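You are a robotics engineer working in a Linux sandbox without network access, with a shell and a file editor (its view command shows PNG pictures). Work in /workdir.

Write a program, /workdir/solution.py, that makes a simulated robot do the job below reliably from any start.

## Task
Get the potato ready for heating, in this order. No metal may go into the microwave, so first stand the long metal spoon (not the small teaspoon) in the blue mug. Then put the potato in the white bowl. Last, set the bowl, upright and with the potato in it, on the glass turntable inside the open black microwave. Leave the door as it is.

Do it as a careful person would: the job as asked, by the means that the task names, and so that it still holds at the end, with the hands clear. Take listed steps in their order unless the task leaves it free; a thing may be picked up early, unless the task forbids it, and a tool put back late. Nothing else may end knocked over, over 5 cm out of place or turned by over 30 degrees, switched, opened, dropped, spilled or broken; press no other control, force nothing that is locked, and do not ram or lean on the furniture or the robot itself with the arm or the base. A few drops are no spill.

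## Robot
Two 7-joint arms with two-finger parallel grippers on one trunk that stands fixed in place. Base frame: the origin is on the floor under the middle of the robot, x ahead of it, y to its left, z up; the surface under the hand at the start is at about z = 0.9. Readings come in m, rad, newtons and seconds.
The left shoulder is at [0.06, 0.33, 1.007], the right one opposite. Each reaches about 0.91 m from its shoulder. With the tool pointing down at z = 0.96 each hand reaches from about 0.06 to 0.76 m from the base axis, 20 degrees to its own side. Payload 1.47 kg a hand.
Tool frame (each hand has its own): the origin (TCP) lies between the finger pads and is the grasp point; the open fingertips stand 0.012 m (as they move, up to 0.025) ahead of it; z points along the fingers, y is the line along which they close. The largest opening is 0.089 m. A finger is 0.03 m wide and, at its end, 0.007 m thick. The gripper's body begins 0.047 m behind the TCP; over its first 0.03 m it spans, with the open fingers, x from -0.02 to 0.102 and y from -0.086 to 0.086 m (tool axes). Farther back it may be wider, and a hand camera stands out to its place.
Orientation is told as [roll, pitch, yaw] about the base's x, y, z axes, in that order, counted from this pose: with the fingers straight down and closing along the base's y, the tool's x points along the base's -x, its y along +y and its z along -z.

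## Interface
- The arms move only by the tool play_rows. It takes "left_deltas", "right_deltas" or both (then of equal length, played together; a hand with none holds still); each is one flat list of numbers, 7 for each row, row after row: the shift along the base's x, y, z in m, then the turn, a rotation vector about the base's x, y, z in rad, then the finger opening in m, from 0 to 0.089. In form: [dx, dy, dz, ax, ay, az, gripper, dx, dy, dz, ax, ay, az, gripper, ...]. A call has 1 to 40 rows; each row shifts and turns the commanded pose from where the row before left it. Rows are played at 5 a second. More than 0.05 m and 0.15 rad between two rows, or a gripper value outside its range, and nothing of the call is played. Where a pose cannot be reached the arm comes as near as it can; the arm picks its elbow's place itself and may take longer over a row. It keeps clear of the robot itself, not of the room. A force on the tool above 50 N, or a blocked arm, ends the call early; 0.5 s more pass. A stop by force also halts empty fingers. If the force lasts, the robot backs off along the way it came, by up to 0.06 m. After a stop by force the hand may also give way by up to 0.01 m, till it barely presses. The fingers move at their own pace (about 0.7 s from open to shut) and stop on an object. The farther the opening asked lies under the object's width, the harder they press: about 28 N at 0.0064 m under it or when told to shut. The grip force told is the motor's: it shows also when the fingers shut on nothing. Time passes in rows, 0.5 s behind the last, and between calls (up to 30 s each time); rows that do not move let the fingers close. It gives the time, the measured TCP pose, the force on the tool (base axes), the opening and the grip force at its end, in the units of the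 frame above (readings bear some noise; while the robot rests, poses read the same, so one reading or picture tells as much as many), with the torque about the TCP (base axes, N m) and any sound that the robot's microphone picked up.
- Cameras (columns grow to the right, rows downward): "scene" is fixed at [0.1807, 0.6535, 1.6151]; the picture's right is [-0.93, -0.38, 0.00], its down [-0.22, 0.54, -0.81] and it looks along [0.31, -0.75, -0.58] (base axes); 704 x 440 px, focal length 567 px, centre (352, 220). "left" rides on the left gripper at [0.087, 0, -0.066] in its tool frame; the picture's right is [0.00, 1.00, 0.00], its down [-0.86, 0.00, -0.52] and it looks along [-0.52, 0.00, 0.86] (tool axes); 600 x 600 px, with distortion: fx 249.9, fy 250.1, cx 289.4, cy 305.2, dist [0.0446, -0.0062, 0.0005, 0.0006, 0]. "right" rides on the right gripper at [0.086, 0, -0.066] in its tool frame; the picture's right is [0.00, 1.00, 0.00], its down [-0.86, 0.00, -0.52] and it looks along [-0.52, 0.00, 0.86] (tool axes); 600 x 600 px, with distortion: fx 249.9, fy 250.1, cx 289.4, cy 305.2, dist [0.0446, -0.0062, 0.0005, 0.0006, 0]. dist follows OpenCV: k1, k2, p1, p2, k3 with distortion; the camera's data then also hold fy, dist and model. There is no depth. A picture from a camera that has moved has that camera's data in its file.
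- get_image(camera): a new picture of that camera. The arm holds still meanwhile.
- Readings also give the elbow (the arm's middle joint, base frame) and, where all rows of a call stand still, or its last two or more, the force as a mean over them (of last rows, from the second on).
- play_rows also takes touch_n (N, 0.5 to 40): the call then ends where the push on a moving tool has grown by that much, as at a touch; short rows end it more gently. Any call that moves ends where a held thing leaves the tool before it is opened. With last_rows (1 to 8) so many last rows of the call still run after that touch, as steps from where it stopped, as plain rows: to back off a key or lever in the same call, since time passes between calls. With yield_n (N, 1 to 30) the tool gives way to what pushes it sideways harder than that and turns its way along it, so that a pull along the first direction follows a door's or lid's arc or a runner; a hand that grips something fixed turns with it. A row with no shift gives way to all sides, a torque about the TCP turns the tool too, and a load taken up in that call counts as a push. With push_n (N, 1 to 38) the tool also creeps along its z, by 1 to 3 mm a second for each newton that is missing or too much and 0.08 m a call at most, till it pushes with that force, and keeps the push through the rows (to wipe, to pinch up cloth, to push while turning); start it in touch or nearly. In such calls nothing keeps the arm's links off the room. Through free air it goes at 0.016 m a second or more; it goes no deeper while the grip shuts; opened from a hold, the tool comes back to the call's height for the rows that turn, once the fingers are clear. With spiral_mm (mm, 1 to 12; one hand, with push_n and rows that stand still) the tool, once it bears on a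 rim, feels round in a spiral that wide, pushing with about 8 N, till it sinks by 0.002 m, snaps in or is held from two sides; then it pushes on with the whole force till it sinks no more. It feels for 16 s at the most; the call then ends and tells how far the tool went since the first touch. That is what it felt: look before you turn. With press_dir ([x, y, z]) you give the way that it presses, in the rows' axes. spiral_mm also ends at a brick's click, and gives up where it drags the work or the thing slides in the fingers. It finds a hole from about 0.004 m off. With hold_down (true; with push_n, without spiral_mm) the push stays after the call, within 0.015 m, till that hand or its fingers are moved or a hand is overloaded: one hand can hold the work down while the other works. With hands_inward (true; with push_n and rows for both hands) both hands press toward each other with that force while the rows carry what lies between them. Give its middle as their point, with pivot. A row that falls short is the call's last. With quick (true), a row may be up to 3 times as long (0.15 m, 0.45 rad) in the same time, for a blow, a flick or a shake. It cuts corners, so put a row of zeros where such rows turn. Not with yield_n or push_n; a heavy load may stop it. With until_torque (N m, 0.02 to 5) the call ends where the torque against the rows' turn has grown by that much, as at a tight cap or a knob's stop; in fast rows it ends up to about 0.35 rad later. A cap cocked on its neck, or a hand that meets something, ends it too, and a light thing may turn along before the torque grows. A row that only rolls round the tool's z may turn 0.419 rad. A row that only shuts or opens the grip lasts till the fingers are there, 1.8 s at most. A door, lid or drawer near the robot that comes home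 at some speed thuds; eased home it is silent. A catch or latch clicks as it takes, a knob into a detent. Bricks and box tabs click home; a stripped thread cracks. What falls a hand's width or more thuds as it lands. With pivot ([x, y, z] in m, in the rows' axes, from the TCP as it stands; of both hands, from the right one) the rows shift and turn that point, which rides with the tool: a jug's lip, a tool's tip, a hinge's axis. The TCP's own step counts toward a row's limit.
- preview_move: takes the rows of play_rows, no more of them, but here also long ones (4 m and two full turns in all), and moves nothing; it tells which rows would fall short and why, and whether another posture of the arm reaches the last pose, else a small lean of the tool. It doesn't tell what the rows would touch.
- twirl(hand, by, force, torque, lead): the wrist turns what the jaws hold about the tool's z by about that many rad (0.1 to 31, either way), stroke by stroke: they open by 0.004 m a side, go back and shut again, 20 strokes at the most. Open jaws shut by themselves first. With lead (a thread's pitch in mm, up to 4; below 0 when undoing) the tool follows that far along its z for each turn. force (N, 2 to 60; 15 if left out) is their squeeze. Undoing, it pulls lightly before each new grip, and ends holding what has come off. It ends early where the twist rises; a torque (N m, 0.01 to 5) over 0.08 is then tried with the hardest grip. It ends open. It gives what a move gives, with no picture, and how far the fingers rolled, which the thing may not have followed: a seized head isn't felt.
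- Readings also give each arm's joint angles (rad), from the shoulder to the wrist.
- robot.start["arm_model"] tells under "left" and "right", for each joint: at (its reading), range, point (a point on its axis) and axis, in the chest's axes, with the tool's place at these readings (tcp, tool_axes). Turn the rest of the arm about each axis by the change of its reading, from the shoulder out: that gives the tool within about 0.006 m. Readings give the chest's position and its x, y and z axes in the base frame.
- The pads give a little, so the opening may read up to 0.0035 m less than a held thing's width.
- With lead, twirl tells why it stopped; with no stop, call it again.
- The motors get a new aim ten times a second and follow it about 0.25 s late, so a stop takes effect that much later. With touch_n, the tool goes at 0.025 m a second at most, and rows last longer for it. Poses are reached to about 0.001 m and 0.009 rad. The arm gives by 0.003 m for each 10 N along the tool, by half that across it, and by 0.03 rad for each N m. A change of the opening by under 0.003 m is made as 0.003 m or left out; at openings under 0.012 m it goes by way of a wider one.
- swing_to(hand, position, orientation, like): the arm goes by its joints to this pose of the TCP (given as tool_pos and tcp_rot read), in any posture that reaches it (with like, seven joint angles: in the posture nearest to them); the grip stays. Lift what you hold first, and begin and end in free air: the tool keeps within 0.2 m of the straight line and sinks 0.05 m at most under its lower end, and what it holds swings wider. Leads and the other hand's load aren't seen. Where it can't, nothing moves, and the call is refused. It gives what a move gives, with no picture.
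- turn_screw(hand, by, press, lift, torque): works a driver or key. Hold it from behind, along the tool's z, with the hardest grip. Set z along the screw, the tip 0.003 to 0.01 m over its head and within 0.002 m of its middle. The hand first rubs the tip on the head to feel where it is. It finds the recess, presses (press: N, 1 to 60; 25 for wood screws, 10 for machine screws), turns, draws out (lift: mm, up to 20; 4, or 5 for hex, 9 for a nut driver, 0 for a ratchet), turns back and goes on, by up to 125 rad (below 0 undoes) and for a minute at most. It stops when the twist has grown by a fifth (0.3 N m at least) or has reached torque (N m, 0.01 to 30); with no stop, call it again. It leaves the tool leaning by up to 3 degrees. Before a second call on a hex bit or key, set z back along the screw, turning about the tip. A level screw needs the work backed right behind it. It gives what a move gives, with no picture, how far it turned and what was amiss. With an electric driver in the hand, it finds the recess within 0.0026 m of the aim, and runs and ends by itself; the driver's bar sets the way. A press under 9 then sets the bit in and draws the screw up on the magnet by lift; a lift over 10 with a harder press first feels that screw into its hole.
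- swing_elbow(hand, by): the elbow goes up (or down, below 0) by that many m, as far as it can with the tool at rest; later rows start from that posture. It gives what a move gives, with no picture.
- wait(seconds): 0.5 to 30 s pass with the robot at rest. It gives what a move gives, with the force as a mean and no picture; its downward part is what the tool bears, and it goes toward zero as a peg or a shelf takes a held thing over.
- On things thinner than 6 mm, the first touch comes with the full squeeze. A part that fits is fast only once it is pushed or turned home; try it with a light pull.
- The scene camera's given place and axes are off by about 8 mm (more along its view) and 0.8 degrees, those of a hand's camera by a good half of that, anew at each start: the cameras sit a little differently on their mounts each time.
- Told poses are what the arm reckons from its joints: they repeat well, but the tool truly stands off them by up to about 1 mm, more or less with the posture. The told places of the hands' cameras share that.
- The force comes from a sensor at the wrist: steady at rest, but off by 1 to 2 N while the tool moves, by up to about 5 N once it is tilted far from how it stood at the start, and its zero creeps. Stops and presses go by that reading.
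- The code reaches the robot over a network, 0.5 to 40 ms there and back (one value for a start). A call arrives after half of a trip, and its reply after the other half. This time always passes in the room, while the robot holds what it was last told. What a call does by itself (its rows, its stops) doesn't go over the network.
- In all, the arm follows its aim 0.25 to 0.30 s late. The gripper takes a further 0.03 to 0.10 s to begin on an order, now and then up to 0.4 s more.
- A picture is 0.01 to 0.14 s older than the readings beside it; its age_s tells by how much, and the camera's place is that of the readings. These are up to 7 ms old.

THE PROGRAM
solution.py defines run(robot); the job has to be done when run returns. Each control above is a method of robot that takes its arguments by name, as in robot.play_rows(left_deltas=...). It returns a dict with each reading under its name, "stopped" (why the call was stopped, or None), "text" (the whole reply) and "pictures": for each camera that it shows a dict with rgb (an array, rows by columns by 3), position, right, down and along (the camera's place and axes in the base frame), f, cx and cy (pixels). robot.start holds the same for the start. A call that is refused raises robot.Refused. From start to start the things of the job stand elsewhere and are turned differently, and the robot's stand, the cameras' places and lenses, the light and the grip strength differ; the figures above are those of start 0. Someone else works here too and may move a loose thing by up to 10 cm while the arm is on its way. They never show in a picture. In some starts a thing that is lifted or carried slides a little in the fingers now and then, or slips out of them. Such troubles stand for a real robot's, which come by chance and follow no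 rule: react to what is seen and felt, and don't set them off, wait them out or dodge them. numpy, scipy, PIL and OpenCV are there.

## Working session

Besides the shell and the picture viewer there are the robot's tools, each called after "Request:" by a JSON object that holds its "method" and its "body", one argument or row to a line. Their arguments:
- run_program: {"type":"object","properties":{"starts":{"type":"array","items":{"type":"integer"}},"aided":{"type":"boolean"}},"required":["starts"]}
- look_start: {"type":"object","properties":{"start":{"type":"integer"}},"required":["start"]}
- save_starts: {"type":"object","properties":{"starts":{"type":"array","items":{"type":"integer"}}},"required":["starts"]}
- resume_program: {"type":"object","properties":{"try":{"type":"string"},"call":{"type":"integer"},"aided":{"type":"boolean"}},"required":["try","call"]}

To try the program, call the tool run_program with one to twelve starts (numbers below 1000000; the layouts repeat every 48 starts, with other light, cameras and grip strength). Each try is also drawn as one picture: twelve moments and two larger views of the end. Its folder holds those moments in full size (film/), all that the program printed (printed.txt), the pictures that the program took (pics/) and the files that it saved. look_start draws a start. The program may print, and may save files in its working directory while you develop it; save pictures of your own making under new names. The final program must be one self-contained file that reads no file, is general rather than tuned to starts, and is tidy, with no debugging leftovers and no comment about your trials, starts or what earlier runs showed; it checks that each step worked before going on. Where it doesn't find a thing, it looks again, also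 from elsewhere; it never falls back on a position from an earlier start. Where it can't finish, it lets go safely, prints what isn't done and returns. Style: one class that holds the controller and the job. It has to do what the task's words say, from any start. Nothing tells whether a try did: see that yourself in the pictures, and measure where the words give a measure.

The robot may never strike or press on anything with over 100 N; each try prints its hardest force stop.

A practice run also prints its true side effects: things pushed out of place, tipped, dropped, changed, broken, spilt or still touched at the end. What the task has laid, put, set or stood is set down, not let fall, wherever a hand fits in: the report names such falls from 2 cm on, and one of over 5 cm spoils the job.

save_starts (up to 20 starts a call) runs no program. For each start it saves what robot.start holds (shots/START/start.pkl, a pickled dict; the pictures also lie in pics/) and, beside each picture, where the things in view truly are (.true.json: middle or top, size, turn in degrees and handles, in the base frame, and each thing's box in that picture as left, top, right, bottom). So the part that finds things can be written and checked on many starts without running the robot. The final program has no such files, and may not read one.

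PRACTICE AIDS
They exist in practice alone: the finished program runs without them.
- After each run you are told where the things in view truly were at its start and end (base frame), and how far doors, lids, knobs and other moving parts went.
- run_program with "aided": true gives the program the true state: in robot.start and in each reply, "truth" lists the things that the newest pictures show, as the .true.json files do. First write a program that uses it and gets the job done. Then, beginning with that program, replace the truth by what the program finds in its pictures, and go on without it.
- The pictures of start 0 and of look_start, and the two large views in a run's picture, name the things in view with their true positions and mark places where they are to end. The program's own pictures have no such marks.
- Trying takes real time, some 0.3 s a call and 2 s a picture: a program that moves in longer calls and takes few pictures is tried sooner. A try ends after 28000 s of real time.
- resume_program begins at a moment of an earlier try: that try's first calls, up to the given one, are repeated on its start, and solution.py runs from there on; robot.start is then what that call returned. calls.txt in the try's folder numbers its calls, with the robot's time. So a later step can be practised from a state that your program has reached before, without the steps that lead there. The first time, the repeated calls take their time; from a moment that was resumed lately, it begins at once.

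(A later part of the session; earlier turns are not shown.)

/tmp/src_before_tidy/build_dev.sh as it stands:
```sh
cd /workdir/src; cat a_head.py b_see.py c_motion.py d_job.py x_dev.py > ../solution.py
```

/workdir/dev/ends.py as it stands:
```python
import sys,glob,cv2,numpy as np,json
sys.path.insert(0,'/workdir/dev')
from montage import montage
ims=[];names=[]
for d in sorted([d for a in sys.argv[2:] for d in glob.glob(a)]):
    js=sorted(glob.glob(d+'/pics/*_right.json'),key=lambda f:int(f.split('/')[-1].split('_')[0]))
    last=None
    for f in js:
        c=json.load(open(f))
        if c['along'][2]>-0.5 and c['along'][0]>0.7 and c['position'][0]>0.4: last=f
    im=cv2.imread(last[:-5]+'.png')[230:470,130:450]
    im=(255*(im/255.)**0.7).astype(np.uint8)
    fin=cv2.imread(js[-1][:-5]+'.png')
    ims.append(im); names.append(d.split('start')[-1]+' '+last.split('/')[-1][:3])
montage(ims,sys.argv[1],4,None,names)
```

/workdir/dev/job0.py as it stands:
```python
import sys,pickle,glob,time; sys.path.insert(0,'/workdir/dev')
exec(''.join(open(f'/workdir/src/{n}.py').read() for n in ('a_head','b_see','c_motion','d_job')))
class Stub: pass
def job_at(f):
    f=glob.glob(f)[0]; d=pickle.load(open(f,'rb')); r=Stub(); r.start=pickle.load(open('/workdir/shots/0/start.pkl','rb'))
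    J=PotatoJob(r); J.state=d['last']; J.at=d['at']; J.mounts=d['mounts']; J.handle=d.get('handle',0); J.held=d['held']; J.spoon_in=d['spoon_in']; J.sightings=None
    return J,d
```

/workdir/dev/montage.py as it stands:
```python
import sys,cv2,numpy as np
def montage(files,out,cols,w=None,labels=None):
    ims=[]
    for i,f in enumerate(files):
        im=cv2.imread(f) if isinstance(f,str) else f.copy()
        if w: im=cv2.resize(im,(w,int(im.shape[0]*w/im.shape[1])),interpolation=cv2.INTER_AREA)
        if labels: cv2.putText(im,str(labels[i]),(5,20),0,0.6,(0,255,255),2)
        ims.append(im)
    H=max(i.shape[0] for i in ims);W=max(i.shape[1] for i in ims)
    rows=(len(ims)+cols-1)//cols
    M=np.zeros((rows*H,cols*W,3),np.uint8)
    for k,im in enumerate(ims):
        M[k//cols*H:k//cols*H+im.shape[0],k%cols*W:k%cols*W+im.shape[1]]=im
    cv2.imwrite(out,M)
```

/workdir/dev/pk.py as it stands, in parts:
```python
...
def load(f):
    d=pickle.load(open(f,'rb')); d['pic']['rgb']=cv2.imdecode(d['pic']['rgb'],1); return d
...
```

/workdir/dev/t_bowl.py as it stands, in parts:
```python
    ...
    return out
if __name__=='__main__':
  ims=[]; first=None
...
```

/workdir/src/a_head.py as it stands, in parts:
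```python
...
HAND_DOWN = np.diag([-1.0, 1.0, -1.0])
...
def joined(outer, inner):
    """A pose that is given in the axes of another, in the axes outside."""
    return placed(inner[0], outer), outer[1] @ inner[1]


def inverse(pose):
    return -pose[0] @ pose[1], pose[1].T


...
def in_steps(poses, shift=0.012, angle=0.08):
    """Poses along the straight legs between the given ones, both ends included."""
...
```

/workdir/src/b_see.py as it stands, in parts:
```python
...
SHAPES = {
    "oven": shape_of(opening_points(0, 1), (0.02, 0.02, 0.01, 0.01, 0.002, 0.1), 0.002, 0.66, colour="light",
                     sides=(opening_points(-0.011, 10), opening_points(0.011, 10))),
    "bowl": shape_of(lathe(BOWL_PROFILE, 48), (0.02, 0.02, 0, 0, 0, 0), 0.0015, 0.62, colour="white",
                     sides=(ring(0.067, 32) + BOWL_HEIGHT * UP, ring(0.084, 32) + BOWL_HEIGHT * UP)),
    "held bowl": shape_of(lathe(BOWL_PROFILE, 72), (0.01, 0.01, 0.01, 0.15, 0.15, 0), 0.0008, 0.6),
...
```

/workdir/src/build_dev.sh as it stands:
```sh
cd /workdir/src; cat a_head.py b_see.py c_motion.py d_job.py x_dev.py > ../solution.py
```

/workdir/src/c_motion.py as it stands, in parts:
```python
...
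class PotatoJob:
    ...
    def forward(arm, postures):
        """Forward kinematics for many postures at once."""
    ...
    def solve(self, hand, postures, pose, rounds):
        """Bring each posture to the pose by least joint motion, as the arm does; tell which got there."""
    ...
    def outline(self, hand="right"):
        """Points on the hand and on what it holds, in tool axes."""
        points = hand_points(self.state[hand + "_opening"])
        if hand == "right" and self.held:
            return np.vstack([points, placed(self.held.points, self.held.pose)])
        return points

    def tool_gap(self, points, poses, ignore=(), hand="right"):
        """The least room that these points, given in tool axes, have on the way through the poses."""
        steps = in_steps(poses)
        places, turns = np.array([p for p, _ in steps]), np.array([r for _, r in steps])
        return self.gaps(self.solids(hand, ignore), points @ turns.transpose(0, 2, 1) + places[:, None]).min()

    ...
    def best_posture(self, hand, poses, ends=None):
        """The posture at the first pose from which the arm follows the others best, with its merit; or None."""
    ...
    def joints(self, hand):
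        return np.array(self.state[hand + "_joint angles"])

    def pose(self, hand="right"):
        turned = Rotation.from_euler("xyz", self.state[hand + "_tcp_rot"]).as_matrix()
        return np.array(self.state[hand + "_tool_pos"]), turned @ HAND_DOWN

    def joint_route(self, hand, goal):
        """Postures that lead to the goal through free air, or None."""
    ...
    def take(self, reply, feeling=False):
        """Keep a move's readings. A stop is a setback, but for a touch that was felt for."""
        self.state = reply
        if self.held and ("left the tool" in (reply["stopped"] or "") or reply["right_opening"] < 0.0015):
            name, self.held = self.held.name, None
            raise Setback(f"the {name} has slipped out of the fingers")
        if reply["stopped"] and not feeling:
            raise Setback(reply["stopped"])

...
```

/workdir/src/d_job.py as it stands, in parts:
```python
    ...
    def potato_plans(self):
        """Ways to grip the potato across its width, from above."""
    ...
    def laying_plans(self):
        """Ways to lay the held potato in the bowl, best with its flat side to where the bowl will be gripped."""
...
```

Request:
{"method": "run_program", "body": {
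  "starts": [20016,20017,20018,20020,20021,20023,20024,20025,20026,20027,20028,20029]
}}

```text
start 20016: the program ran to its end; ended at 217 s after 132 calls; force stops 0; side effects: none; picture: runs/032_start20016/film.png
truly, at the start (base frame, m): spoon middle [0.475, -0.014, 0.959], turned -81.0 degrees; mug middle [0.269, 0.11, 0.947], turned 8.0 degrees; potato middle [0.332, -0.047, 0.926], turned -166.0 degrees; cereal bowl middle [0.48, -0.07, 0.934], turned -90.0 degrees; microwave cavity top [0.873, -0.23, 0.965], turned -106.0 degrees; thaw by time key middle [0.652, -0.394, 1.101], slid to -0.0 (shut 0.0, open 0.001); popcorn key middle [0.654, -0.389, 1.081], slid to -0.0 (shut 0.0, open 0.001); thaw by weight key middle [0.643, -0.424, 1.101], slid to -0.0 (shut 0.0, open 0.001); baked potato key middle [0.648, -0.409, 1.081], slid to -0.0 (shut 0.0, open 0.001); mixed vegetables key middle [0.654, -0.389, 1.065], slid to -0.0 (shut 0.0, open 0.001); microwave door middle [0.611, 0.062, 1.042], turned to 100.0 degrees (shut 0.0, open 100.0); hot drink key middle [0.648, -0.409, 1.065], slid to -0.0 (shut 0.0, open 0.001); pizza key middle [0.642, -0.429, 1.081], slid to -0.0 (shut 0.0, open 0.001); ten min key middle [0.654, -0.389, 1.046], slid to -0.0 (shut 0.0, open 0.001); ready meal key middle [0.642, -0.429, 1.065], slid to -0.0 (shut 0.0, open 0.001); one min key middle [0.648, -0.409, 1.046], slid to -0.0 (shut 0.0, open 0.001)
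truly, at the end (base frame, m): spoon middle [0.243, 0.135, 0.984], turned -74.0 degrees; mug middle [0.269, 0.11, 0.947], turned 8.0 degrees; potato middle [0.869, -0.227, 0.999], turned 108.0 degrees; cereal bowl middle [0.869, -0.228, 0.999], turned -150.0 degrees; microwave door middle [0.611, 0.062, 1.042], turned to 100.0 degrees (shut 0.0, open 100.0)
truly, parts that move: thaw by time key slides from 0 (shut) to 1 (open) mm: -0 at the start, -0 to -0 on the way, -0 at the end; popcorn key slides from 0 (shut) to 1 (open) mm: -0 at the start, -0 to -0 on the way, -0 at the end; thaw by weight key slides from 0 (shut) to 1 (open) mm: -0 at the start, -0 to -0 on the way, -0 at the end; baked potato key slides from 0 (shut) to 1 (open) mm: -0 at the start, -0 to -0 on the way, -0 at the end; mixed vegetables key slides from 0 (shut) to 1 (open) mm: -0 at the start, -0 to -0 on the way, -0 at the end; microwave door turns from 0 (shut) to 100 (open) degrees: 100 at the start, 100 to 100 on the way, 100 at the end; hot drink key slides from 0 (shut) to 1 (open) mm: -0 at the start, -0 to -0 on the way, -0 at the end; pizza key slides from 0 (shut) to 1 (open) mm: -0 at the start, -0 to -0 on the way, -0 at the end
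Done: the spoon stands in the mug, and the bowl with the potato on the turntable.

start 20017: the program ran to its end; ended at 257 s after 140 calls; force stops 0; side effects: none; picture: runs/032_start20017/film.png
truly, at the start (base frame, m): spoon middle [0.525, -0.014, 0.959], turned -81.0 degrees; mug middle [0.301, -0.036, 0.947], turned -132.0 degrees; potato middle [0.282, 0.102, 0.926], turned -85.0 degrees; cereal bowl middle [0.53, -0.07, 0.934], turned -90.0 degrees; microwave cavity top [0.923, -0.23, 0.965], turned -106.0 degrees; microwave door middle [0.661, 0.062, 1.042], turned to 100.0 degrees (shut 0.0, open 100.0)
truly, at the end (base frame, m): spoon middle [0.307, 0.005, 0.984], turned -75.0 degrees; mug middle [0.301, -0.036, 0.947], turned -132.0 degrees; potato middle [0.92, -0.233, 0.999], turned -91.0 degrees; cereal bowl middle [0.92, -0.231, 0.999], turned -138.0 degrees; microwave door middle [0.661, 0.062, 1.042], turned to 100.0 degrees (shut 0.0, open 100.0)
truly, parts that move: microwave door turns from 0 (shut) to 100 (open) degrees: 100 at the start, 100 to 100 on the way, 100 at the end; thaw by time key slides from 0 (shut) to 1 (open) mm: -0 at the start, -0 to -0 on the way, -0 at the end; popcorn key slides from 0 (shut) to 1 (open) mm: -0 at the start, -0 to -0 on the way, -0 at the end; thaw by weight key slides from 0 (shut) to 1 (open) mm: -0 at the start, -0 to -0 on the way, -0 at the end; baked potato key slides from 0 (shut) to 1 (open) mm: -0 at the start, -0 to -0 on the way, -0 at the end; mixed vegetables key slides from 0 (shut) to 1 (open) mm: -0 at the start, -0 to -0 on the way, -0 at the end; hot drink key slides from 0 (shut) to 1 (open) mm: -0 at the start, -0 to -0 on the way, -0 at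 the end; pizza key slides from 0 (shut) to 1 (open) mm: -0 at the start, -0 to -0 on the way, -0 at the end
Setback: there is no free way to the bowl
Done: the spoon stands in the mug, and the bowl with the potato on the turntable.

start 20018: the program ran to its end; ended at 195 s after 102 calls; force stops 0; side effects: none; picture: runs/032_start20018/film.png
truly, at the start (base frame, m): spoon middle [0.525, 0.036, 0.959], turned -81.0 degrees; mug middle [0.381, 0.173, 0.947], turned -22.0 degrees; potato middle [0.345, -0.245, 0.926], turned -104.0 degrees; cereal bowl middle [0.53, -0.02, 0.934], turned -90.0 degrees; microwave cavity top [0.923, -0.18, 0.965], turned -106.0 degrees; microwave door middle [0.661, 0.112, 1.042], turned to 100.0 degrees (shut 0.0, open 100.0); thaw by time key middle [0.702, -0.344, 1.101], slid to -0.0 (shut 0.0, open 0.001); thaw by weight key middle [0.693, -0.374, 1.101], slid to -0.0 (shut 0.0, open 0.001); popcorn key middle [0.704, -0.339, 1.081], slid to -0.0 (shut 0.0, open 0.001); baked potato key middle [0.698, -0.359, 1.081], slid to -0.0 (shut 0.0, open 0.001); pizza key middle [0.692, -0.379, 1.081], slid to -0.0 (shut 0.0, open 0.001); mixed vegetables key middle [0.704, -0.339, 1.065], slid to -0.0 (shut 0.0, open 0.001); hot drink key middle [0.698, -0.359, 1.065], slid to -0.0 (shut 0.0, open 0.001)
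truly, at the end (base frame, m): spoon middle [0.358, 0.206, 0.983], turned -75.0 degrees; mug middle [0.381, 0.173, 0.947], turned -22.0 degrees; potato middle [0.921, -0.177, 0.999], turned -73.0 degrees; cereal bowl middle [0.922, -0.179, 0.999], turned -152.0 degrees; microwave door middle [0.661, 0.112, 1.042], turned to 100.0 degrees (shut 0.0, open 100.0)
truly, parts that move: microwave door turns from 0 (shut) to 100 (open) degrees: 100 at the start, 100 to 100 on the way, 100 at the end; thaw by time key slides from 0 (shut) to 1 (open) mm: -0 at the start, -0 to -0 on the way, -0 at the end; thaw by weight key slides from 0 (shut) to 1 (open) mm: -0 at the start, -0 to -0 on the way, -0 at the end; popcorn key slides from 0 (shut) to 1 (open) mm: -0 at the start, -0 to -0 on the way, -0 at the end; baked potato key slides from 0 (shut) to 1 (open) mm: -0 at the start, -0 to -0 on the way, -0 at the end; pizza key slides from 0 (shut) to 1 (open) mm: -0 at the start, -0 to -0 on the way, -0 at the end; mixed vegetables key slides from 0 (shut) to 1 (open) mm: -0 at the start, -0 to -0 on the way, -0 at the end; hot drink key slides from 0 (shut) to 1 (open) mm: -0 at the start, -0 to -0 on the way, -0 at the end
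Done: the spoon stands in the mug, and the bowl with the potato on the turntable.

start 20020: the program ran to its end; ended at 212 s after 131 calls; force stops 0; side effects: none; picture: runs/032_start20020/film.png
truly, at the start (base frame, m): spoon middle [0.475, -0.014, 0.959], turned -81.0 degrees; mug middle [0.347, 0.098, 0.947], turned -138.0 degrees; potato middle [0.414, -0.302, 0.926], turned 135.0 degrees; cereal bowl middle [0.48, -0.07, 0.934], turned -90.0 degrees; microwave cavity top [0.873, -0.23, 0.965], turned -106.0 degrees; microwave door middle [0.611, 0.062, 1.042], turned to 100.0 degrees (shut 0.0, open 100.0); phone charger middle [0.816, -0.038, 1.186], turned -16.0 degrees; bun top middle [0.601, 0.35, 0.95]; beef patty middle [0.601, 0.347, 0.928]
truly, at the end (base frame, m): spoon middle [0.341, 0.128, 0.983], turned -44.0 degrees; mug middle [0.347, 0.098, 0.947], turned -138.0 degrees; potato middle [0.87, -0.228, 0.999], turned 108.0 degrees; cereal bowl middle [0.87, -0.229, 0.999], turned -150.0 degrees; microwave door middle [0.611, 0.062, 1.042], turned to 100.0 degrees (shut 0.0, open 100.0)
truly, parts that move: microwave door turns from 0 (shut) to 100 (open) degrees: 100 at the start, 100 to 100 on the way, 100 at the end; thaw by time key slides from 0 (shut) to 1 (open) mm: -0 at the start, -0 to -0 on the way, -0 at the end; popcorn key slides from 0 (shut) to 1 (open) mm: -0 at the start, -0 to -0 on the way, -0 at the end; thaw by weight key slides from 0 (shut) to 1 (open) mm: -0 at the start, -0 to -0 on the way, -0 at the end; baked potato key slides from 0 (shut) to 1 (open) mm: -0 at the start, -0 to -0 on the way, -0 at the end; mixed vegetables key slides from 0 (shut) to 1 (open) mm: -0 at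 the start, -0 to -0 on the way, -0 at the end; hot drink key slides from 0 (shut) to 1 (open) mm: -0 at the start, -0 to -0 on the way, -0 at the end; ten min key slides from 0 (shut) to 1 (open) mm: -0 at the start, -0 to -0 on the way, -0 at the end
Done: the spoon stands in the mug, and the bowl with the potato on the turntable.

start 20021: the program ran to its end; ended at 197 s after 105 calls; force stops 0; side effects: none; picture: runs/032_start20021/film.png
truly, at the start (base frame, m): spoon middle [0.525, 0.036, 0.959], turned -81.0 degrees; mug middle [0.321, 0.095, 0.947], turned 103.0 degrees; potato middle [0.402, -0.186, 0.926], turned 173.0 degrees; cereal bowl middle [0.53, -0.02, 0.934], turned -90.0 degrees; microwave cavity top [0.923, -0.18, 0.965], turned -106.0 degrees; thaw by time key middle [0.702, -0.344, 1.101], slid to -0.0 (shut 0.0, open 0.001); thaw by weight key middle [0.693, -0.374, 1.101], slid to -0.0 (shut 0.0, open 0.001); popcorn key middle [0.704, -0.339, 1.081], slid to -0.0 (shut 0.0, open 0.001); baked potato key middle [0.698, -0.359, 1.081], slid to -0.0 (shut 0.0, open 0.001); microwave door middle [0.661, 0.112, 1.042], turned to 100.0 degrees (shut 0.0, open 100.0); mixed vegetables key middle [0.704, -0.339, 1.065], slid to -0.0 (shut 0.0, open 0.001); pizza key middle [0.692, -0.379, 1.081], slid to -0.0 (shut 0.0, open 0.001); hot drink key middle [0.698, -0.359, 1.065], slid to -0.0 (shut 0.0, open 0.001); ready meal key middle [0.692, -0.379, 1.065], slid to -0.0 (shut 0.0, open 0.001); ten min key middle [0.704, -0.339, 1.046], slid to -0.0 (shut 0.0, open 0.001); one min key middle [0.698, -0.359, 1.046], slid to -0.0 (shut 0.0, open 0.001)
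truly, at the end (base frame, m): spoon middle [0.319, 0.104, 0.983], turned -75.0 degrees; mug middle [0.321, 0.095, 0.947], turned 103.0 degrees; potato middle [0.921, -0.178, 0.999], turned 110.0 degrees; cereal bowl middle [0.92, -0.179, 0.999], turned -149.0 degrees; microwave door middle [0.661, 0.112, 1.042], turned to 100.0 degrees (shut 0.0, open 100.0)
truly, parts that move: thaw by time key slides from 0 (shut) to 1 (open) mm: -0 at the start, -0 to -0 on the way, -0 at the end; thaw by weight key slides from 0 (shut) to 1 (open) mm: -0 at the start, -0 to -0 on the way, -0 at the end; popcorn key slides from 0 (shut) to 1 (open) mm: -0 at the start, -0 to -0 on the way, -0 at the end; baked potato key slides from 0 (shut) to 1 (open) mm: -0 at the start, -0 to -0 on the way, -0 at the end; microwave door turns from 0 (shut) to 100 (open) degrees: 100 at the start, 100 to 100 on the way, 100 at the end; mixed vegetables key slides from 0 (shut) to 1 (open) mm: -0 at the start, -0 to -0 on the way, -0 at the end; pizza key slides from 0 (shut) to 1 (open) mm: -0 at the start, -0 to -0 on the way, -0 at the end; hot drink key slides from 0 (shut) to 1 (open) mm: -0 at the start, -0 to -0 on the way, -0 at the end
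Done: the spoon stands in the mug, and the bowl with the potato on the turntable.

start 20023: the program ran to its end; ended at 190 s after 98 calls; force stops 0; side effects: none; picture: runs/032_start20023/film.png
truly, at the start (base frame, m): spoon middle [0.525, -0.014, 0.959], turned -81.0 degrees; mug middle [0.333, 0.05, 0.947], turned -2.0 degrees; potato middle [0.277, -0.236, 0.926], turned -93.0 degrees; cereal bowl middle [0.53, -0.07, 0.934], turned -90.0 degrees; microwave cavity top [0.923, -0.23, 0.965], turned -106.0 degrees; microwave door middle [0.661, 0.062, 1.042], turned to 100.0 degrees (shut 0.0, open 100.0)
truly, at the end (base frame, m): spoon middle [0.308, 0.078, 0.983], turned -75.0 degrees; mug middle [0.333, 0.05, 0.947], turned -2.0 degrees; potato middle [0.918, -0.224, 0.999], turned -69.0 degrees; cereal bowl middle [0.918, -0.225, 0.999], turned -148.0 degrees; microwave door middle [0.661, 0.062, 1.042], turned to 100.0 degrees (shut 0.0, open 100.0)
truly, parts that move: microwave door turns from 0 (shut) to 100 (open) degrees: 100 at the start, 100 to 100 on the way, 100 at the end; thaw by time key slides from 0 (shut) to 1 (open) mm: -0 at the start, -0 to -0 on the way, -0 at the end; popcorn key slides from 0 (shut) to 1 (open) mm: -0 at the start, -0 to -0 on the way, -0 at the end; thaw by weight key slides from 0 (shut) to 1 (open) mm: -0 at the start, -0 to -0 on the way, -0 at the end; mixed vegetables key slides from 0 (shut) to 1 (open) mm: -0 at the start, -0 to -0 on the way, -0 at the end; ten min key slides from 0 (shut) to 1 (open) mm: -0 at the start, -0 to -0 on the way, -0 at the end; one min key slides from 0 (shut) to 1 (open) mm: -0 at the start, -0 to -0 on the way, -0 at the end; ten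 sec key slides from 0 (shut) to 1 (open) mm: -0 at the start, -0 to -0 on the way, -0 at the end
Done: the spoon stands in the mug, and the bowl with the potato on the turntable.

start 20024: the program ran to its end; ended at 196 s after 102 calls; force stops 0; side effects: none; picture: runs/032_start20024/film.png
truly, at the start (base frame, m): spoon middle [0.525, -0.064, 0.959], turned -81.0 degrees; mug middle [0.354, 0.054, 0.947], turned -56.0 degrees; potato middle [0.342, -0.245, 0.926], turned 152.0 degrees; cereal bowl middle [0.53, -0.12, 0.934], turned -90.0 degrees; microwave cavity top [0.923, -0.28, 0.965], turned -106.0 degrees; microwave door middle [0.661, 0.012, 1.042], turned to 100.0 degrees (shut 0.0, open 100.0); bun top middle [0.651, 0.3, 0.95]; beef patty middle [0.651, 0.297, 0.928]; bun base middle [0.649, 0.3, 0.914]
truly, at the end (base frame, m): spoon middle [0.338, 0.095, 0.982], turned -76.0 degrees; mug middle [0.354, 0.054, 0.947], turned -56.0 degrees; potato middle [0.926, -0.277, 1.001], turned 120.0 degrees; cereal bowl middle [0.919, -0.279, 0.999], turned -138.0 degrees; microwave door middle [0.661, 0.012, 1.042], turned to 100.0 degrees (shut 0.0, open 100.0)
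truly, parts that move: microwave door turns from 0 (shut) to 100 (open) degrees: 100 at the start, 100 to 100 on the way, 100 at the end; thaw by time key slides from 0 (shut) to 1 (open) mm: -0 at the start, -0 to -0 on the way, -0 at the end; popcorn key slides from 0 (shut) to 1 (open) mm: -0 at the start, -0 to -0 on the way, -0 at the end; mixed vegetables key slides from 0 (shut) to 1 (open) mm: -0 at the start, -0 to -0 on the way, -0 at the end; thaw by weight key slides from 0 (shut) to 1 (open) mm: -0 at the start, -0 to -0 on the way, -0 at the end; baked potato key slides from 0 (shut) to 1 (open) mm: -0 at the start, -0 to -0 on the way, -0 at the end; ten min key slides from 0 (shut) to 1 (open) mm: -0 at the start, -0 to -0 on the way, -0 at the end; hot drink key slides from 0 (shut) to 1 (open) mm: -0 at the start, -0 to -0 on the way, -0 at the end
Done: the spoon stands in the mug, and the bowl with the potato on the turntable.

start 20025: the program ran to its end; ended at 185 s after 101 calls; force stops 0; side effects: none; picture: runs/032_start20025/film.png
truly, at the start (base frame, m): spoon middle [0.525, -0.014, 0.959], turned -81.0 degrees; mug middle [0.433, 0.122, 0.947], turned 158.0 degrees; potato middle [0.37, -0.293, 0.926], turned 103.0 degrees; cereal bowl middle [0.53, -0.07, 0.934], turned -90.0 degrees; microwave cavity top [0.923, -0.23, 0.965], turned -106.0 degrees; microwave door middle [0.661, 0.062, 1.042], turned to 100.0 degrees (shut 0.0, open 100.0)
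truly, at the end (base frame, m): spoon middle [0.443, 0.089, 0.983], turned 72.0 degrees; mug middle [0.433, 0.122, 0.947], turned 158.0 degrees; potato middle [0.92, -0.23, 0.999], turned 108.0 degrees; cereal bowl middle [0.92, -0.23, 0.999], turned -149.0 degrees; microwave door middle [0.661, 0.062, 1.042], turned to 100.0 degrees (shut 0.0, open 100.0)
truly, parts that move: microwave door turns from 0 (shut) to 100 (open) degrees: 100 at the start, 100 to 100 on the way, 100 at the end; thaw by time key slides from 0 (shut) to 1 (open) mm: -0 at the start, -0 to -0 on the way, -0 at the end; popcorn key slides from 0 (shut) to 1 (open) mm: -0 at the start, -0 to -0 on the way, -0 at the end; thaw by weight key slides from 0 (shut) to 1 (open) mm: -0 at the start, -0 to -0 on the way, -0 at the end; baked potato key slides from 0 (shut) to 1 (open) mm: -0 at the start, -0 to -0 on the way, -0 at the end; mixed vegetables key slides from 0 (shut) to 1 (open) mm: -0 at the start, -0 to -0 on the way, -0 at the end; hot drink key slides from 0 (shut) to 1 (open) mm: -0 at the start, -0 to -0 on the way, -0 at the end; pizza key slides from 0 (shut) to 1 (open) mm: -0 at the start, -0 to -0 on the way, -0 at the end
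Done: the spoon stands in the mug, and the bowl with the potato on the turntable.

start 20026: the program ran to its end; ended at 195 s after 105 calls; force stops 0; side effects: none; picture: runs/032_start20026/film.png
truly, at the start (base frame, m): spoon middle [0.525, -0.114, 0.959], turned -81.0 degrees; mug middle [0.411, -0.015, 0.947], turned 8.0 degrees; potato middle [0.328, -0.366, 0.926], turned -124.0 degrees; cereal bowl middle [0.53, -0.17, 0.934], turned -90.0 degrees; microwave cavity top [0.923, -0.33, 0.965], turned -106.0 degrees; microwave door middle [0.661, -0.038, 1.042], turned to 100.0 degrees (shut 0.0, open 100.0); bun top middle [0.651, 0.25, 0.95]; beef patty middle [0.651, 0.247, 0.928]; phone charger middle [0.866, -0.138, 1.186], turned -16.0 degrees; bun base middle [0.649, 0.25, 0.914]; burger plate middle [0.65, 0.25, 0.91], turned -90.0 degrees
truly, at the end (base frame, m): spoon middle [0.375, 0.002, 0.983], turned -45.0 degrees; mug middle [0.411, -0.015, 0.947], turned 8.0 degrees; cereal bowl middle [0.919, -0.329, 0.999], turned -151.0 degrees; microwave door middle [0.661, -0.038, 1.042], turned to 100.0 degrees (shut 0.0, open 100.0)
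truly, parts that move: microwave door turns from 0 (shut) to 100 (open) degrees: 100 at the start, 100 to 100 on the way, 100 at the end; thaw by time key slides from 0 (shut) to 1 (open) mm: -0 at the start, -0 to -0 on the way, -0 at the end; popcorn key slides from 0 (shut) to 1 (open) mm: -0 at the start, -0 to -0 on the way, -0 at the end; mixed vegetables key slides from 0 (shut) to 1 (open) mm: -0 at the start, -0 to -0 on the way, -0 at the end; ten min key slides from 0 (shut) to 1 (open) mm: -0 at the start, -0 to -0 on the way, -0 at the end; baked potato key slides from 0 (shut) to 1 (open) mm: -0 at the start, -0 to -0 on the way, -0 at the end; hot drink key slides from 0 (shut) to 1 (open) mm: -0 at the start, -0 to -0 on the way, -0 at the end; thaw by weight key slides from 0 (shut) to 1 (open) mm: -0 at the start, -0 to -0 on the way, -0 at the end
Done: the spoon stands in the mug, and the bowl with the potato on the turntable.

start 20027: the program ran to its end; ended at 216 s after 131 calls; force stops 0; side effects: none; picture: runs/032_start20027/film.png
truly, at the start (base frame, m): spoon middle [0.475, 0.036, 0.959], turned -81.0 degrees; mug middle [0.386, 0.161, 0.947], turned 4.0 degrees; potato middle [0.241, -0.152, 0.926], turned -119.0 degrees; cereal bowl middle [0.48, -0.02, 0.934], turned -90.0 degrees; microwave cavity top [0.873, -0.18, 0.965], turned -106.0 degrees; microwave door middle [0.611, 0.112, 1.042], turned to 100.0 degrees (shut 0.0, open 100.0); thaw by time key middle [0.652, -0.344, 1.101], slid to -0.0 (shut 0.0, open 0.001); thaw by weight key middle [0.643, -0.374, 1.101], slid to -0.0 (shut 0.0, open 0.001); popcorn key middle [0.654, -0.339, 1.081], slid to -0.0 (shut 0.0, open 0.001)
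truly, at the end (base frame, m): spoon middle [0.372, 0.187, 0.983], turned -90.0 degrees; mug middle [0.386, 0.161, 0.947], turned 4.0 degrees; potato middle [0.87, -0.179, 0.999], turned 111.0 degrees; cereal bowl middle [0.87, -0.179, 0.999], turned -149.0 degrees; microwave door middle [0.611, 0.112, 1.042], turned to 100.0 degrees (shut 0.0, open 100.0)
truly, parts that move: microwave door turns from 0 (shut) to 100 (open) degrees: 100 at the start, 100 to 100 on the way, 100 at the end; thaw by time key slides from 0 (shut) to 1 (open) mm: -0 at the start, -0 to -0 on the way, -0 at the end; thaw by weight key slides from 0 (shut) to 1 (open) mm: -0 at the start, -0 to -0 on the way, -0 at the end; popcorn key slides from 0 (shut) to 1 (open) mm: -0 at the start, -0 to -0 on the way, -0 at the end; baked potato key slides from 0 (shut) to 1 (open) mm: -0 at the start, -0 to -0 on the way, -0 at the end; mixed vegetables key slides from 0 (shut) to 1 (open) mm: -0 at the start, -0 to -0 on the way, -0 at the end; pizza key slides from 0 (shut) to 1 (open) mm: -0 at the start, -0 to -0 on the way, -0 at the end; hot drink key slides from 0 (shut) to 1 (open) mm: -0 at the start, -0 to -0 on the way, -0 at the end
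Done: the spoon stands in the mug, and the bowl with the potato on the turntable.

start 20028: the program ran to its end; ended at 204 s after 120 calls; force stops 0; side effects: none; picture: runs/032_start20028/film.png
truly, at the start (base frame, m): spoon middle [0.525, -0.014, 0.959], turned -81.0 degrees; mug middle [0.303, 0.101, 0.947], turned 144.0 degrees; potato middle [0.394, -0.293, 0.926], turned -169.0 degrees; cereal bowl middle [0.53, -0.07, 0.934], turned -90.0 degrees; microwave cavity top [0.923, -0.23, 0.965], turned -106.0 degrees; microwave door middle [0.661, 0.062, 1.042], turned to 100.0 degrees (shut 0.0, open 100.0)
truly, at the end (base frame, m): spoon middle [0.311, 0.118, 0.984], turned -75.0 degrees; mug middle [0.303, 0.1, 0.947], turned 144.0 degrees; potato middle [0.921, -0.227, 0.999], turned 107.0 degrees; cereal bowl middle [0.921, -0.228, 0.999], turned -151.0 degrees; microwave door middle [0.661, 0.062, 1.042], turned to 100.0 degrees (shut 0.0, open 100.0)
truly, parts that move: microwave door turns from 0 (shut) to 100 (open) degrees: 100 at the start, 100 to 100 on the way, 100 at the end; thaw by time key slides from 0 (shut) to 1 (open) mm: -0 at the start, -0 to -0 on the way, -0 at the end; popcorn key slides from 0 (shut) to 1 (open) mm: -0 at the start, -0 to -0 on the way, -0 at the end; thaw by weight key slides from 0 (shut) to 1 (open) mm: -0 at the start, -0 to -0 on the way, -0 at the end; baked potato key slides from 0 (shut) to 1 (open) mm: -0 at the start, -0 to -0 on the way, -0 at the end; mixed vegetables key slides from 0 (shut) to 1 (open) mm: -0 at the start, -0 to -0 on the way, -0 at the end; pizza key slides from 0 (shut) to 1 (open) mm: -0 at the start, -0 to -0 on the way, -0 at the end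; hot drink key slides from 0 (shut) to 1 (open) mm: -0 at the start, -0 to -0 on the way, -0 at the end
Done: the spoon stands in the mug, and the bowl with the potato on the turntable.

start 20029: the program ran to its end; ended at 195 s after 105 calls; force stops 0; side effects: none; picture: runs/032_start20029/film.png
truly, at the start (base frame, m): spoon middle [0.525, -0.014, 0.959], turned -81.0 degrees; mug middle [0.317, 0.136, 0.947], turned 145.0 degrees; potato middle [0.388, -0.184, 0.926], turned -105.0 degrees; cereal bowl middle [0.53, -0.07, 0.934], turned -90.0 degrees; microwave cavity top [0.923, -0.23, 0.965], turned -106.0 degrees; microwave door middle [0.661, 0.062, 1.042], turned to 100.0 degrees (shut 0.0, open 100.0); thaw by time key middle [0.702, -0.394, 1.101], slid to -0.0 (shut 0.0, open 0.001); popcorn key middle [0.704, -0.389, 1.081], slid to -0.0 (shut 0.0, open 0.001); thaw by weight key middle [0.693, -0.424, 1.101], slid to -0.0 (shut 0.0, open 0.001); mixed vegetables key middle [0.704, -0.389, 1.065], slid to -0.0 (shut 0.0, open 0.001); bun top middle [0.651, 0.35, 0.95]; ten min key middle [0.704, -0.389, 1.046], slid to -0.0 (shut 0.0, open 0.001)
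truly, at the end (base frame, m): spoon middle [0.325, 0.153, 0.984], turned -74.0 degrees; mug middle [0.317, 0.136, 0.947], turned 145.0 degrees; potato middle [0.92, -0.228, 0.999], turned 112.0 degrees; cereal bowl middle [0.92, -0.228, 0.999], turned -149.0 degrees; microwave door middle [0.661, 0.062, 1.042], turned to 100.0 degrees (shut 0.0, open 100.0)
truly, parts that move: microwave door turns from 0 (shut) to 100 (open) degrees: 100 at the start, 100 to 100 on the way, 100 at the end; thaw by time key slides from 0 (shut) to 1 (open) mm: -0 at the start, -0 to -0 on the way, -0 at the end; popcorn key slides from 0 (shut) to 1 (open) mm: -0 at the start, -0 to -0 on the way, -0 at the end; thaw by weight key slides from 0 (shut) to 1 (open) mm: -0 at the start, -0 to -0 on the way, -0 at the end; mixed vegetables key slides from 0 (shut) to 1 (open) mm: -0 at the start, -0 to -0 on the way, -0 at the end; ten min key slides from 0 (shut) to 1 (open) mm: -0 at the start, -0 to -0 on the way, -0 at the end; one min key slides from 0 (shut) to 1 (open) mm: -0 at the start, -0 to -0 on the way, -0 at the end; ten sec key slides from 0 (shut) to 1 (open) mm: -0 at the start, -0 to -0 on the way, -0 at the end
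Done: the spoon stands in the mug, and the bowl with the potato on the turntable.
```

```bash
cd /workdir; python3 dev/ends.py /tmp/e.png 'runs/032_*'; cut -c1-110 runs/032_start20017/calls.txt | sed -n 60,115p; sh src/build_dev.sh
```

```text
60 102.1 s play_rows
61 106.6 s play_rows
62 107.4 s play_rows
63 108.2 s play_rows
64 108.9 s play_rows
65 110.9 s play_rows
66 112.3 s play_rows
67 117.0 s play_rows
68 118.2 s swing_to
69 120.3 s play_rows
70 121.4 s swing_to
71 122.2 s play_rows
72 123.2 s swing_to
73 124.6 s play_rows
74 125.6 s swing_to
75 127.1 s play_rows
76 127.1 s get_image
77 127.2 s get_image
78 129.8 s play_rows
79 129.8 s get_image
80 129.9 s get_image
81 135.5 s play_rows
82 135.5 s get_image
83 135.6 s get_image
84 140.0 s play_rows
85 142.4 s play_rows
86 144.0 s play_rows
87 145.7 s play_rows
88 152.5 s play_rows
89 153.6 s swing_to
90 160.2 s play_rows
91 161.2 s swing_to
92 162.8 s play_rows
93 163.6 s swing_to
94 163.6 s get_image
95 163.7 s get_image
96 165.7 s play_rows
97 169.3 s play_rows
98 169.4 s get_image
99 169.5 s get_image
100 172.4 s play_rows
101 174.6 s play_rows
102 175.9 s play_rows
103 180.3 s play_rows
104 180.3 s get_image
105 180.4 s get_image
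106 182.9 s play_rows
107 189.9 s play_rows
108 189.9 s get_image
109 190.1 s get_image
110 193.1 s play_rows
111 196.5 s play_rows
112 198.6 s play_rows
113 200.0 s play_rows
114 200.0 s get_image
115 205.0 s play_rows
```

View /tmp/e.png

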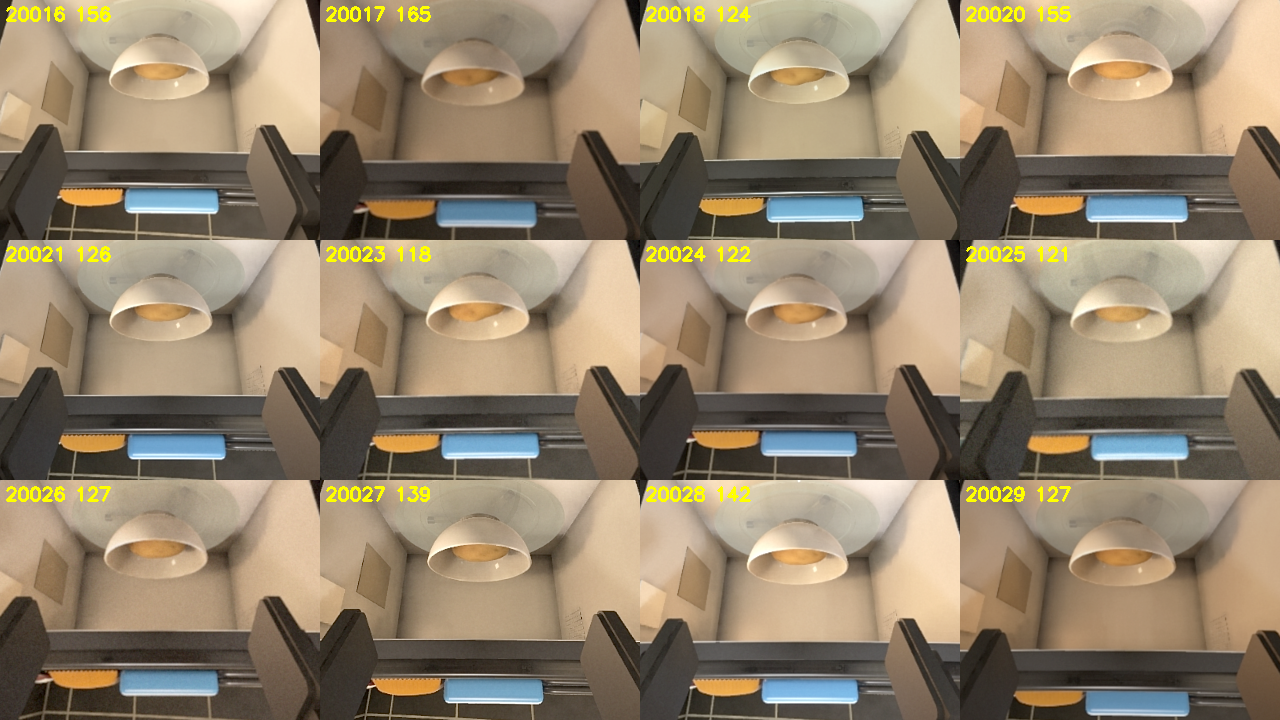

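Request:
{"method": "run_program", "body": {
  "starts": [20017],
  "aided": true
}}

```text
start 20017: the program ran to its end; ended at 217 s after 128 calls; force stops 0; side effects: none; picture: runs/033_start20017/film.png
truly, at the start (base frame, m): spoon middle [0.525, -0.014, 0.959], turned -81.0 degrees; mug middle [0.301, -0.036, 0.947], turned -132.0 degrees; potato middle [0.282, 0.102, 0.926], turned -85.0 degrees; cereal bowl middle [0.53, -0.07, 0.934], turned -90.0 degrees; microwave cavity top [0.923, -0.23, 0.965], turned -106.0 degrees; microwave door middle [0.661, 0.062, 1.042], turned to 100.0 degrees (shut 0.0, open 100.0)
truly, at the end (base frame, m): spoon middle [0.307, 0.003, 0.982], turned -76.0 degrees; mug middle [0.301, -0.036, 0.947], turned -132.0 degrees; potato middle [0.918, -0.228, 0.999], turned 101.0 degrees; cereal bowl middle [0.919, -0.23, 0.999], turned -153.0 degrees; microwave door middle [0.661, 0.062, 1.042], turned to 100.0 degrees (shut 0.0, open 100.0)
truly, parts that move: microwave door turns from 0 (shut) to 100 (open) degrees: 100 at the start, 100 to 100 on the way, 100 at the end; thaw by time key slides from 0 (shut) to 1 (open) mm: -0 at the start, -0 to -0 on the way, -0 at the end; popcorn key slides from 0 (shut) to 1 (open) mm: -0 at the start, -0 to -0 on the way, -0 at the end; thaw by weight key slides from 0 (shut) to 1 (open) mm: -0 at the start, -0 to -0 on the way, -0 at the end; baked potato key slides from 0 (shut) to 1 (open) mm: -0 at the start, -0 to -0 on the way, -0 at the end; mixed vegetables key slides from 0 (shut) to 1 (open) mm: -0 at the start, -0 to -0 on the way, -0 at the end; hot drink key slides from 0 (shut) to 1 (open) mm: -0 at the start, -0 to -0 on the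 way, -0 at the end; pizza key slides from 0 (shut) to 1 (open) mm: -0 at the start, -0 to -0 on the way, -0 at the end
Done: the spoon stands in the mug, and the bowl with the potato on the turntable.
```

```bash
cd /workdir; grep -E "STEP|plan|grip|release|SETB" runs/033_start20017/log.txt | cut -c1-120; cut -c1-110 runs/032_start20017/calls.txt | sed -n 28,60p | tr '\n' ';'; python3 - <<'E'
import sys,glob,json; sys.path.insert(0,'/workdir/dev')
from montage import montage
fs=sorted(glob.glob('/workdir/runs/032_start20017/pics/*_right.png'))
for f in fs: print(f[-13:-10],json.load(open(f[:-4]+'.json'))['position'],end='; ')
fs=fs[9:21]
montage(fs,'/tmp/m.png',4,300,[f[-13:-10] for f in fs])
E
```

```text
   0.0 STEP take_stock
  35.2 STEP stand_spoon
  42.2 plan 7 ((0, 0, 0), 0.012) cpu 0.3
  47.5 grip spoon p=[0.5177, 0.0377, 0.9869] F=[0.1, -0.2, -0.4] o=0.0321
  49.1 gripped spoon p=[0.5178, 0.0375, 0.9867] F=[0.2, 0.0, -0.1] o=0.0117
  55.1 plan 115 ((105, 0), 0.0247) cpu 0.2
  65.3 release spoon p=[0.2966, 0.0398, 1.0404] F=[0.2, -0.1, 0.0] o=0.0117
  70.4 STEP take_stock
  77.7 STEP fill_bowl
  82.8 plan 37 ((180, 0, 28, 0), 0.0121) cpu 0.3
  88.6 grip potato p=[0.2814, 0.1055, 0.9351] F=[0.7, 0.5, -0.5] o=0.0888
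  90.2 gripped potato p=[0.2813, 0.1047, 0.9354] F=[0.3, 0.2, -0.7] o=0.066
 108.6 plan 12 ((180, 0), 0.0181) cpu 0.5
 113.8 release potato p=[0.5292, -0.0691, 0.9499] F=[0.2, 0.6, -2.0] o=0.0648
 118.7 STEP take_stock
 123.5 STEP load_oven
 140.1 plan 40 ((-1, 60, 0.025), 0.0154) cpu 0.6
 146.1 grip bowl p=[0.5132, -0.1325, 0.9509] F=[1.1, -1.1, 1.3] o=0.0297
 148.2 gripped bowl p=[0.5141, -0.1343, 0.9508] F=[0.8, -0.7, 0.7] o=0.0144
 168.4 release bowl p=[0.7914, -0.2263, 1.0149] F=[0.5, -0.1, -3.0] o=0.0144
 176.0 STEP take_stock
 193.7 STEP centre_bowl
 208.2 STEP take_stock
 216.7 STEP back_off
28 46.8 s play_rows;29 48.8 s play_rows;30 48.8 s get_image;31 53.8 s play_rows;32 53.8 s get_image;33 53.9 s get_image;34 58.7 s play_rows;35 58.8 s get_image;36 65.6 s play_rows;37 65.6 s get_image;38 65.7 s get_image;39 68.8 s play_rows;40 70.8 s play_rows;41 72.4 s play_rows;42 75.4 s play_rows;43 75.5 s get_image;44 75.5 s get_image;45 81.1 s play_rows;46 82.2 s swing_to;47 83.3 s play_rows;48 84.4 s swing_to;49 86.2 s play_rows;50 87.0 s swing_to;51 88.8 s play_rows;52 89.7 s swing_to;53 89.7 s get_image;54 89.8 s get_image;55 93.5 s play_rows;56 95.9 s play_rows;57 97.5 s play_rows;58 99.2 s play_rows;59 101.3 s play_rows;60 102.1 s play_rows;000 [0.1757, -0.1842, 1.3717]; 014 [0.3118, -0.1703, 1.2851]; 017 [0.4625, -0.0733, 1.1932]; 019 [0.454, -0.1194, 1.1928]; 024 [0.3739, -0.0838, 1.3619]; 029 [0.5333, -0.0613, 1.1222]; 036 [0.5353, -0.0773, 1.1388]; 039 [0.3317, -0.0984, 1.164]; 042 [0.3346, -0.0992, 1.1364]; 045 [0.3273, -0.0685, 1.0451]; 052 [0.3726, -0.081, 1.3617]; 064 [0.2759, 0.2509, 1.0313]; 093 [0.3728, -0.0813, 1.3619]; 096 [0.3825, 0.0616, 1.3627]; 100 [0.2883, 0.2499, 1.0312]; 115 [0.4558, 0.0082, 1.0502]; 119 [0.4572, 0.0062, 0.9632]; 126 [0.371, -0.0824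, 1.3615]; 131 [0.3681, -0.0903, 1.0238]; 138 [0.4017, -0.076, 0.9899]; 141 [0.5781, -0.0698, 0.9875]; 143 [0.6262, -0.0833, 1.0644]; 146 [0.7597, -0.1227, 1.0296]; 153 [0.5877, -0.1324, 1.1709]; 155 [0.3732, -0.082, 1.3625]; 165 [0.5868, -0.1328, 1.1695]; 168 [0.3712, -0.0807, 1.3625]; 
```

View /tmp/m.png

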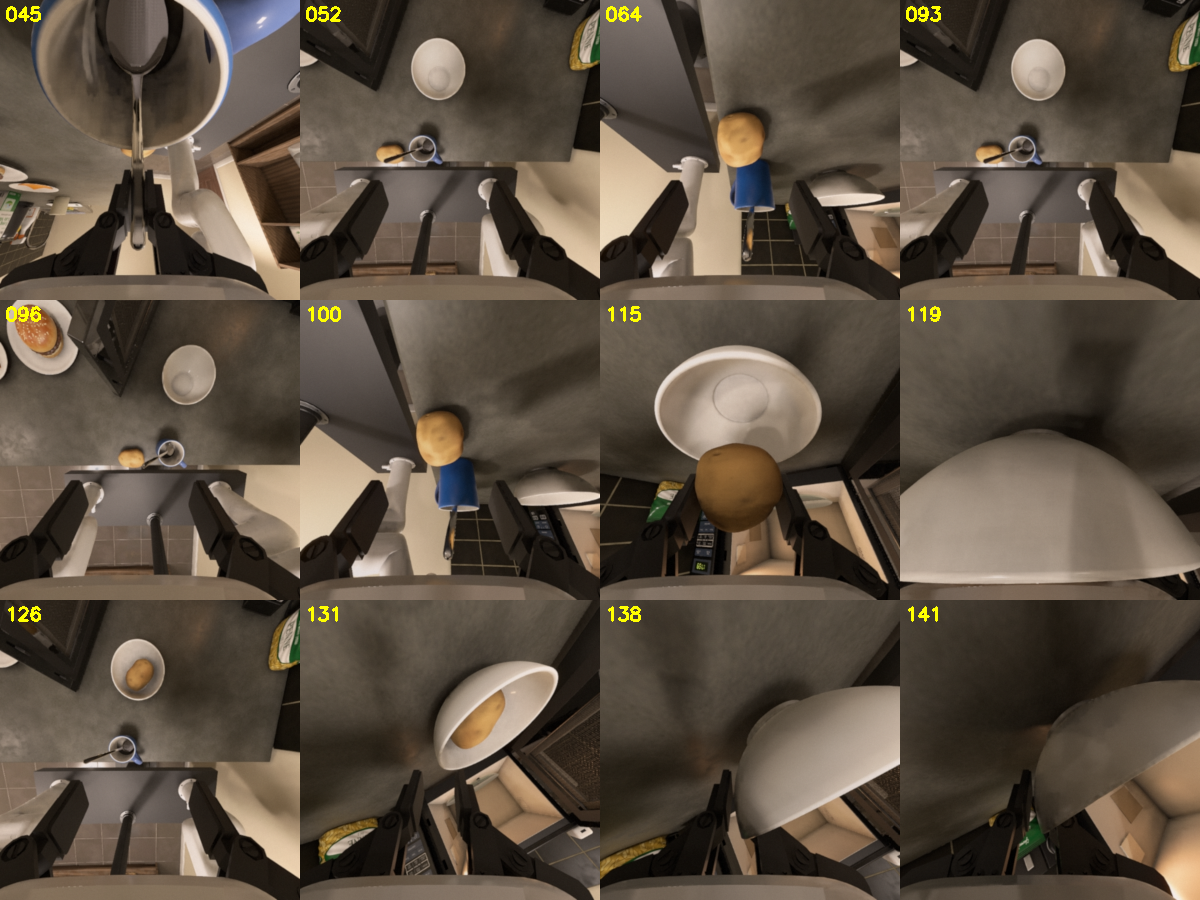

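```bash
cd /workdir; ls runs/033_start20017/*.pkl | sed -n 14,22p; cat > dev/t_route.py <<'E'
import sys; sys.path.insert(0,'/workdir/dev')
from job0 import *
def put(J,q,hand='right'):
    c=J.forward(J.arms[hand],q[None]); J.state=dict(J.state)
    J.state[hand+'_joint angles']=q.tolist(); J.state[hand+'_tool_pos']=c.tcp[0].tolist()
    J.state[hand+'_tcp_rot']=Rotation.from_matrix(c.tool[0]@HAND_DOWN.T).as_euler('xyz').tolist()
if __name__=='__main__':
  J0,d=job_at('/workdir/runs/033_start20017/p16*')
  plans=sorted(J0.potato_plans(),key=lambda p:-p.merit)
  for plan in plans[:8]:
    J,d=job_at('/workdir/runs/033_start20017/p16*')
    b=J.best_posture('right',plan.poses)
    if b is None: print(plan.kind,'no posture'); continue
    q=b.joints
    for k,pose in enumerate(in_steps(plan.poses,0.02)): q=J.solve('right',q[None],pose,6)[0][0]
    put(J,q); J.state['right_opening']=0.066
    pose=joined(inverse(plan.poses[1]),J.at.pop('potato'))
    J.held=Record(name='potato',width=0.066,pose=pose,first_pose=pose,points=SHAPES['potato'].points[::3])
    out=[]
    for lp in sorted(J.laying_plans(),key=lambda p:-p.merit)[:6]:
        g=J.best_posture('right',lp.poses)
        if g is None: out.append('-'); continue
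        t=time.time(); ok=[J.joint_route('right',g.joints) is not None for _ in range(4)]
        out.append(f'{lp.kind}:{sum(ok)}/{(time.time()-t)/4:.1f}s')
    print(plan.kind,round(plan.merit,4),q.round(2),'gap',round(float(J.tool_gap(J.outline(),[J.pose()])),4),*out)
E
python3 dev/t_route.py
```

```text
runs/033_start20017/p14_survey_right.pkl
runs/033_start20017/p15_survey_left.pkl
runs/033_start20017/p16_survey_right.pkl
runs/033_start20017/p17_survey_left.pkl
runs/033_start20017/p18_watch_right.pkl
runs/033_start20017/p19_watch_left.pkl
runs/033_start20017/p20_watch_right.pkl
runs/033_start20017/p21_watch_left.pkl
runs/033_start20017/p22_watch_right.pklTraceback (most recent call last):
  File "/workdir/dev/t_route.py", line 9, in <module>
    plans=sorted(J0.potato_plans(),key=lambda p:-p.merit)
                 ~~~~~~~~~~~~~~~^^
  File "<string>", line 1292, in potato_plans
KeyError: 'potato'
```

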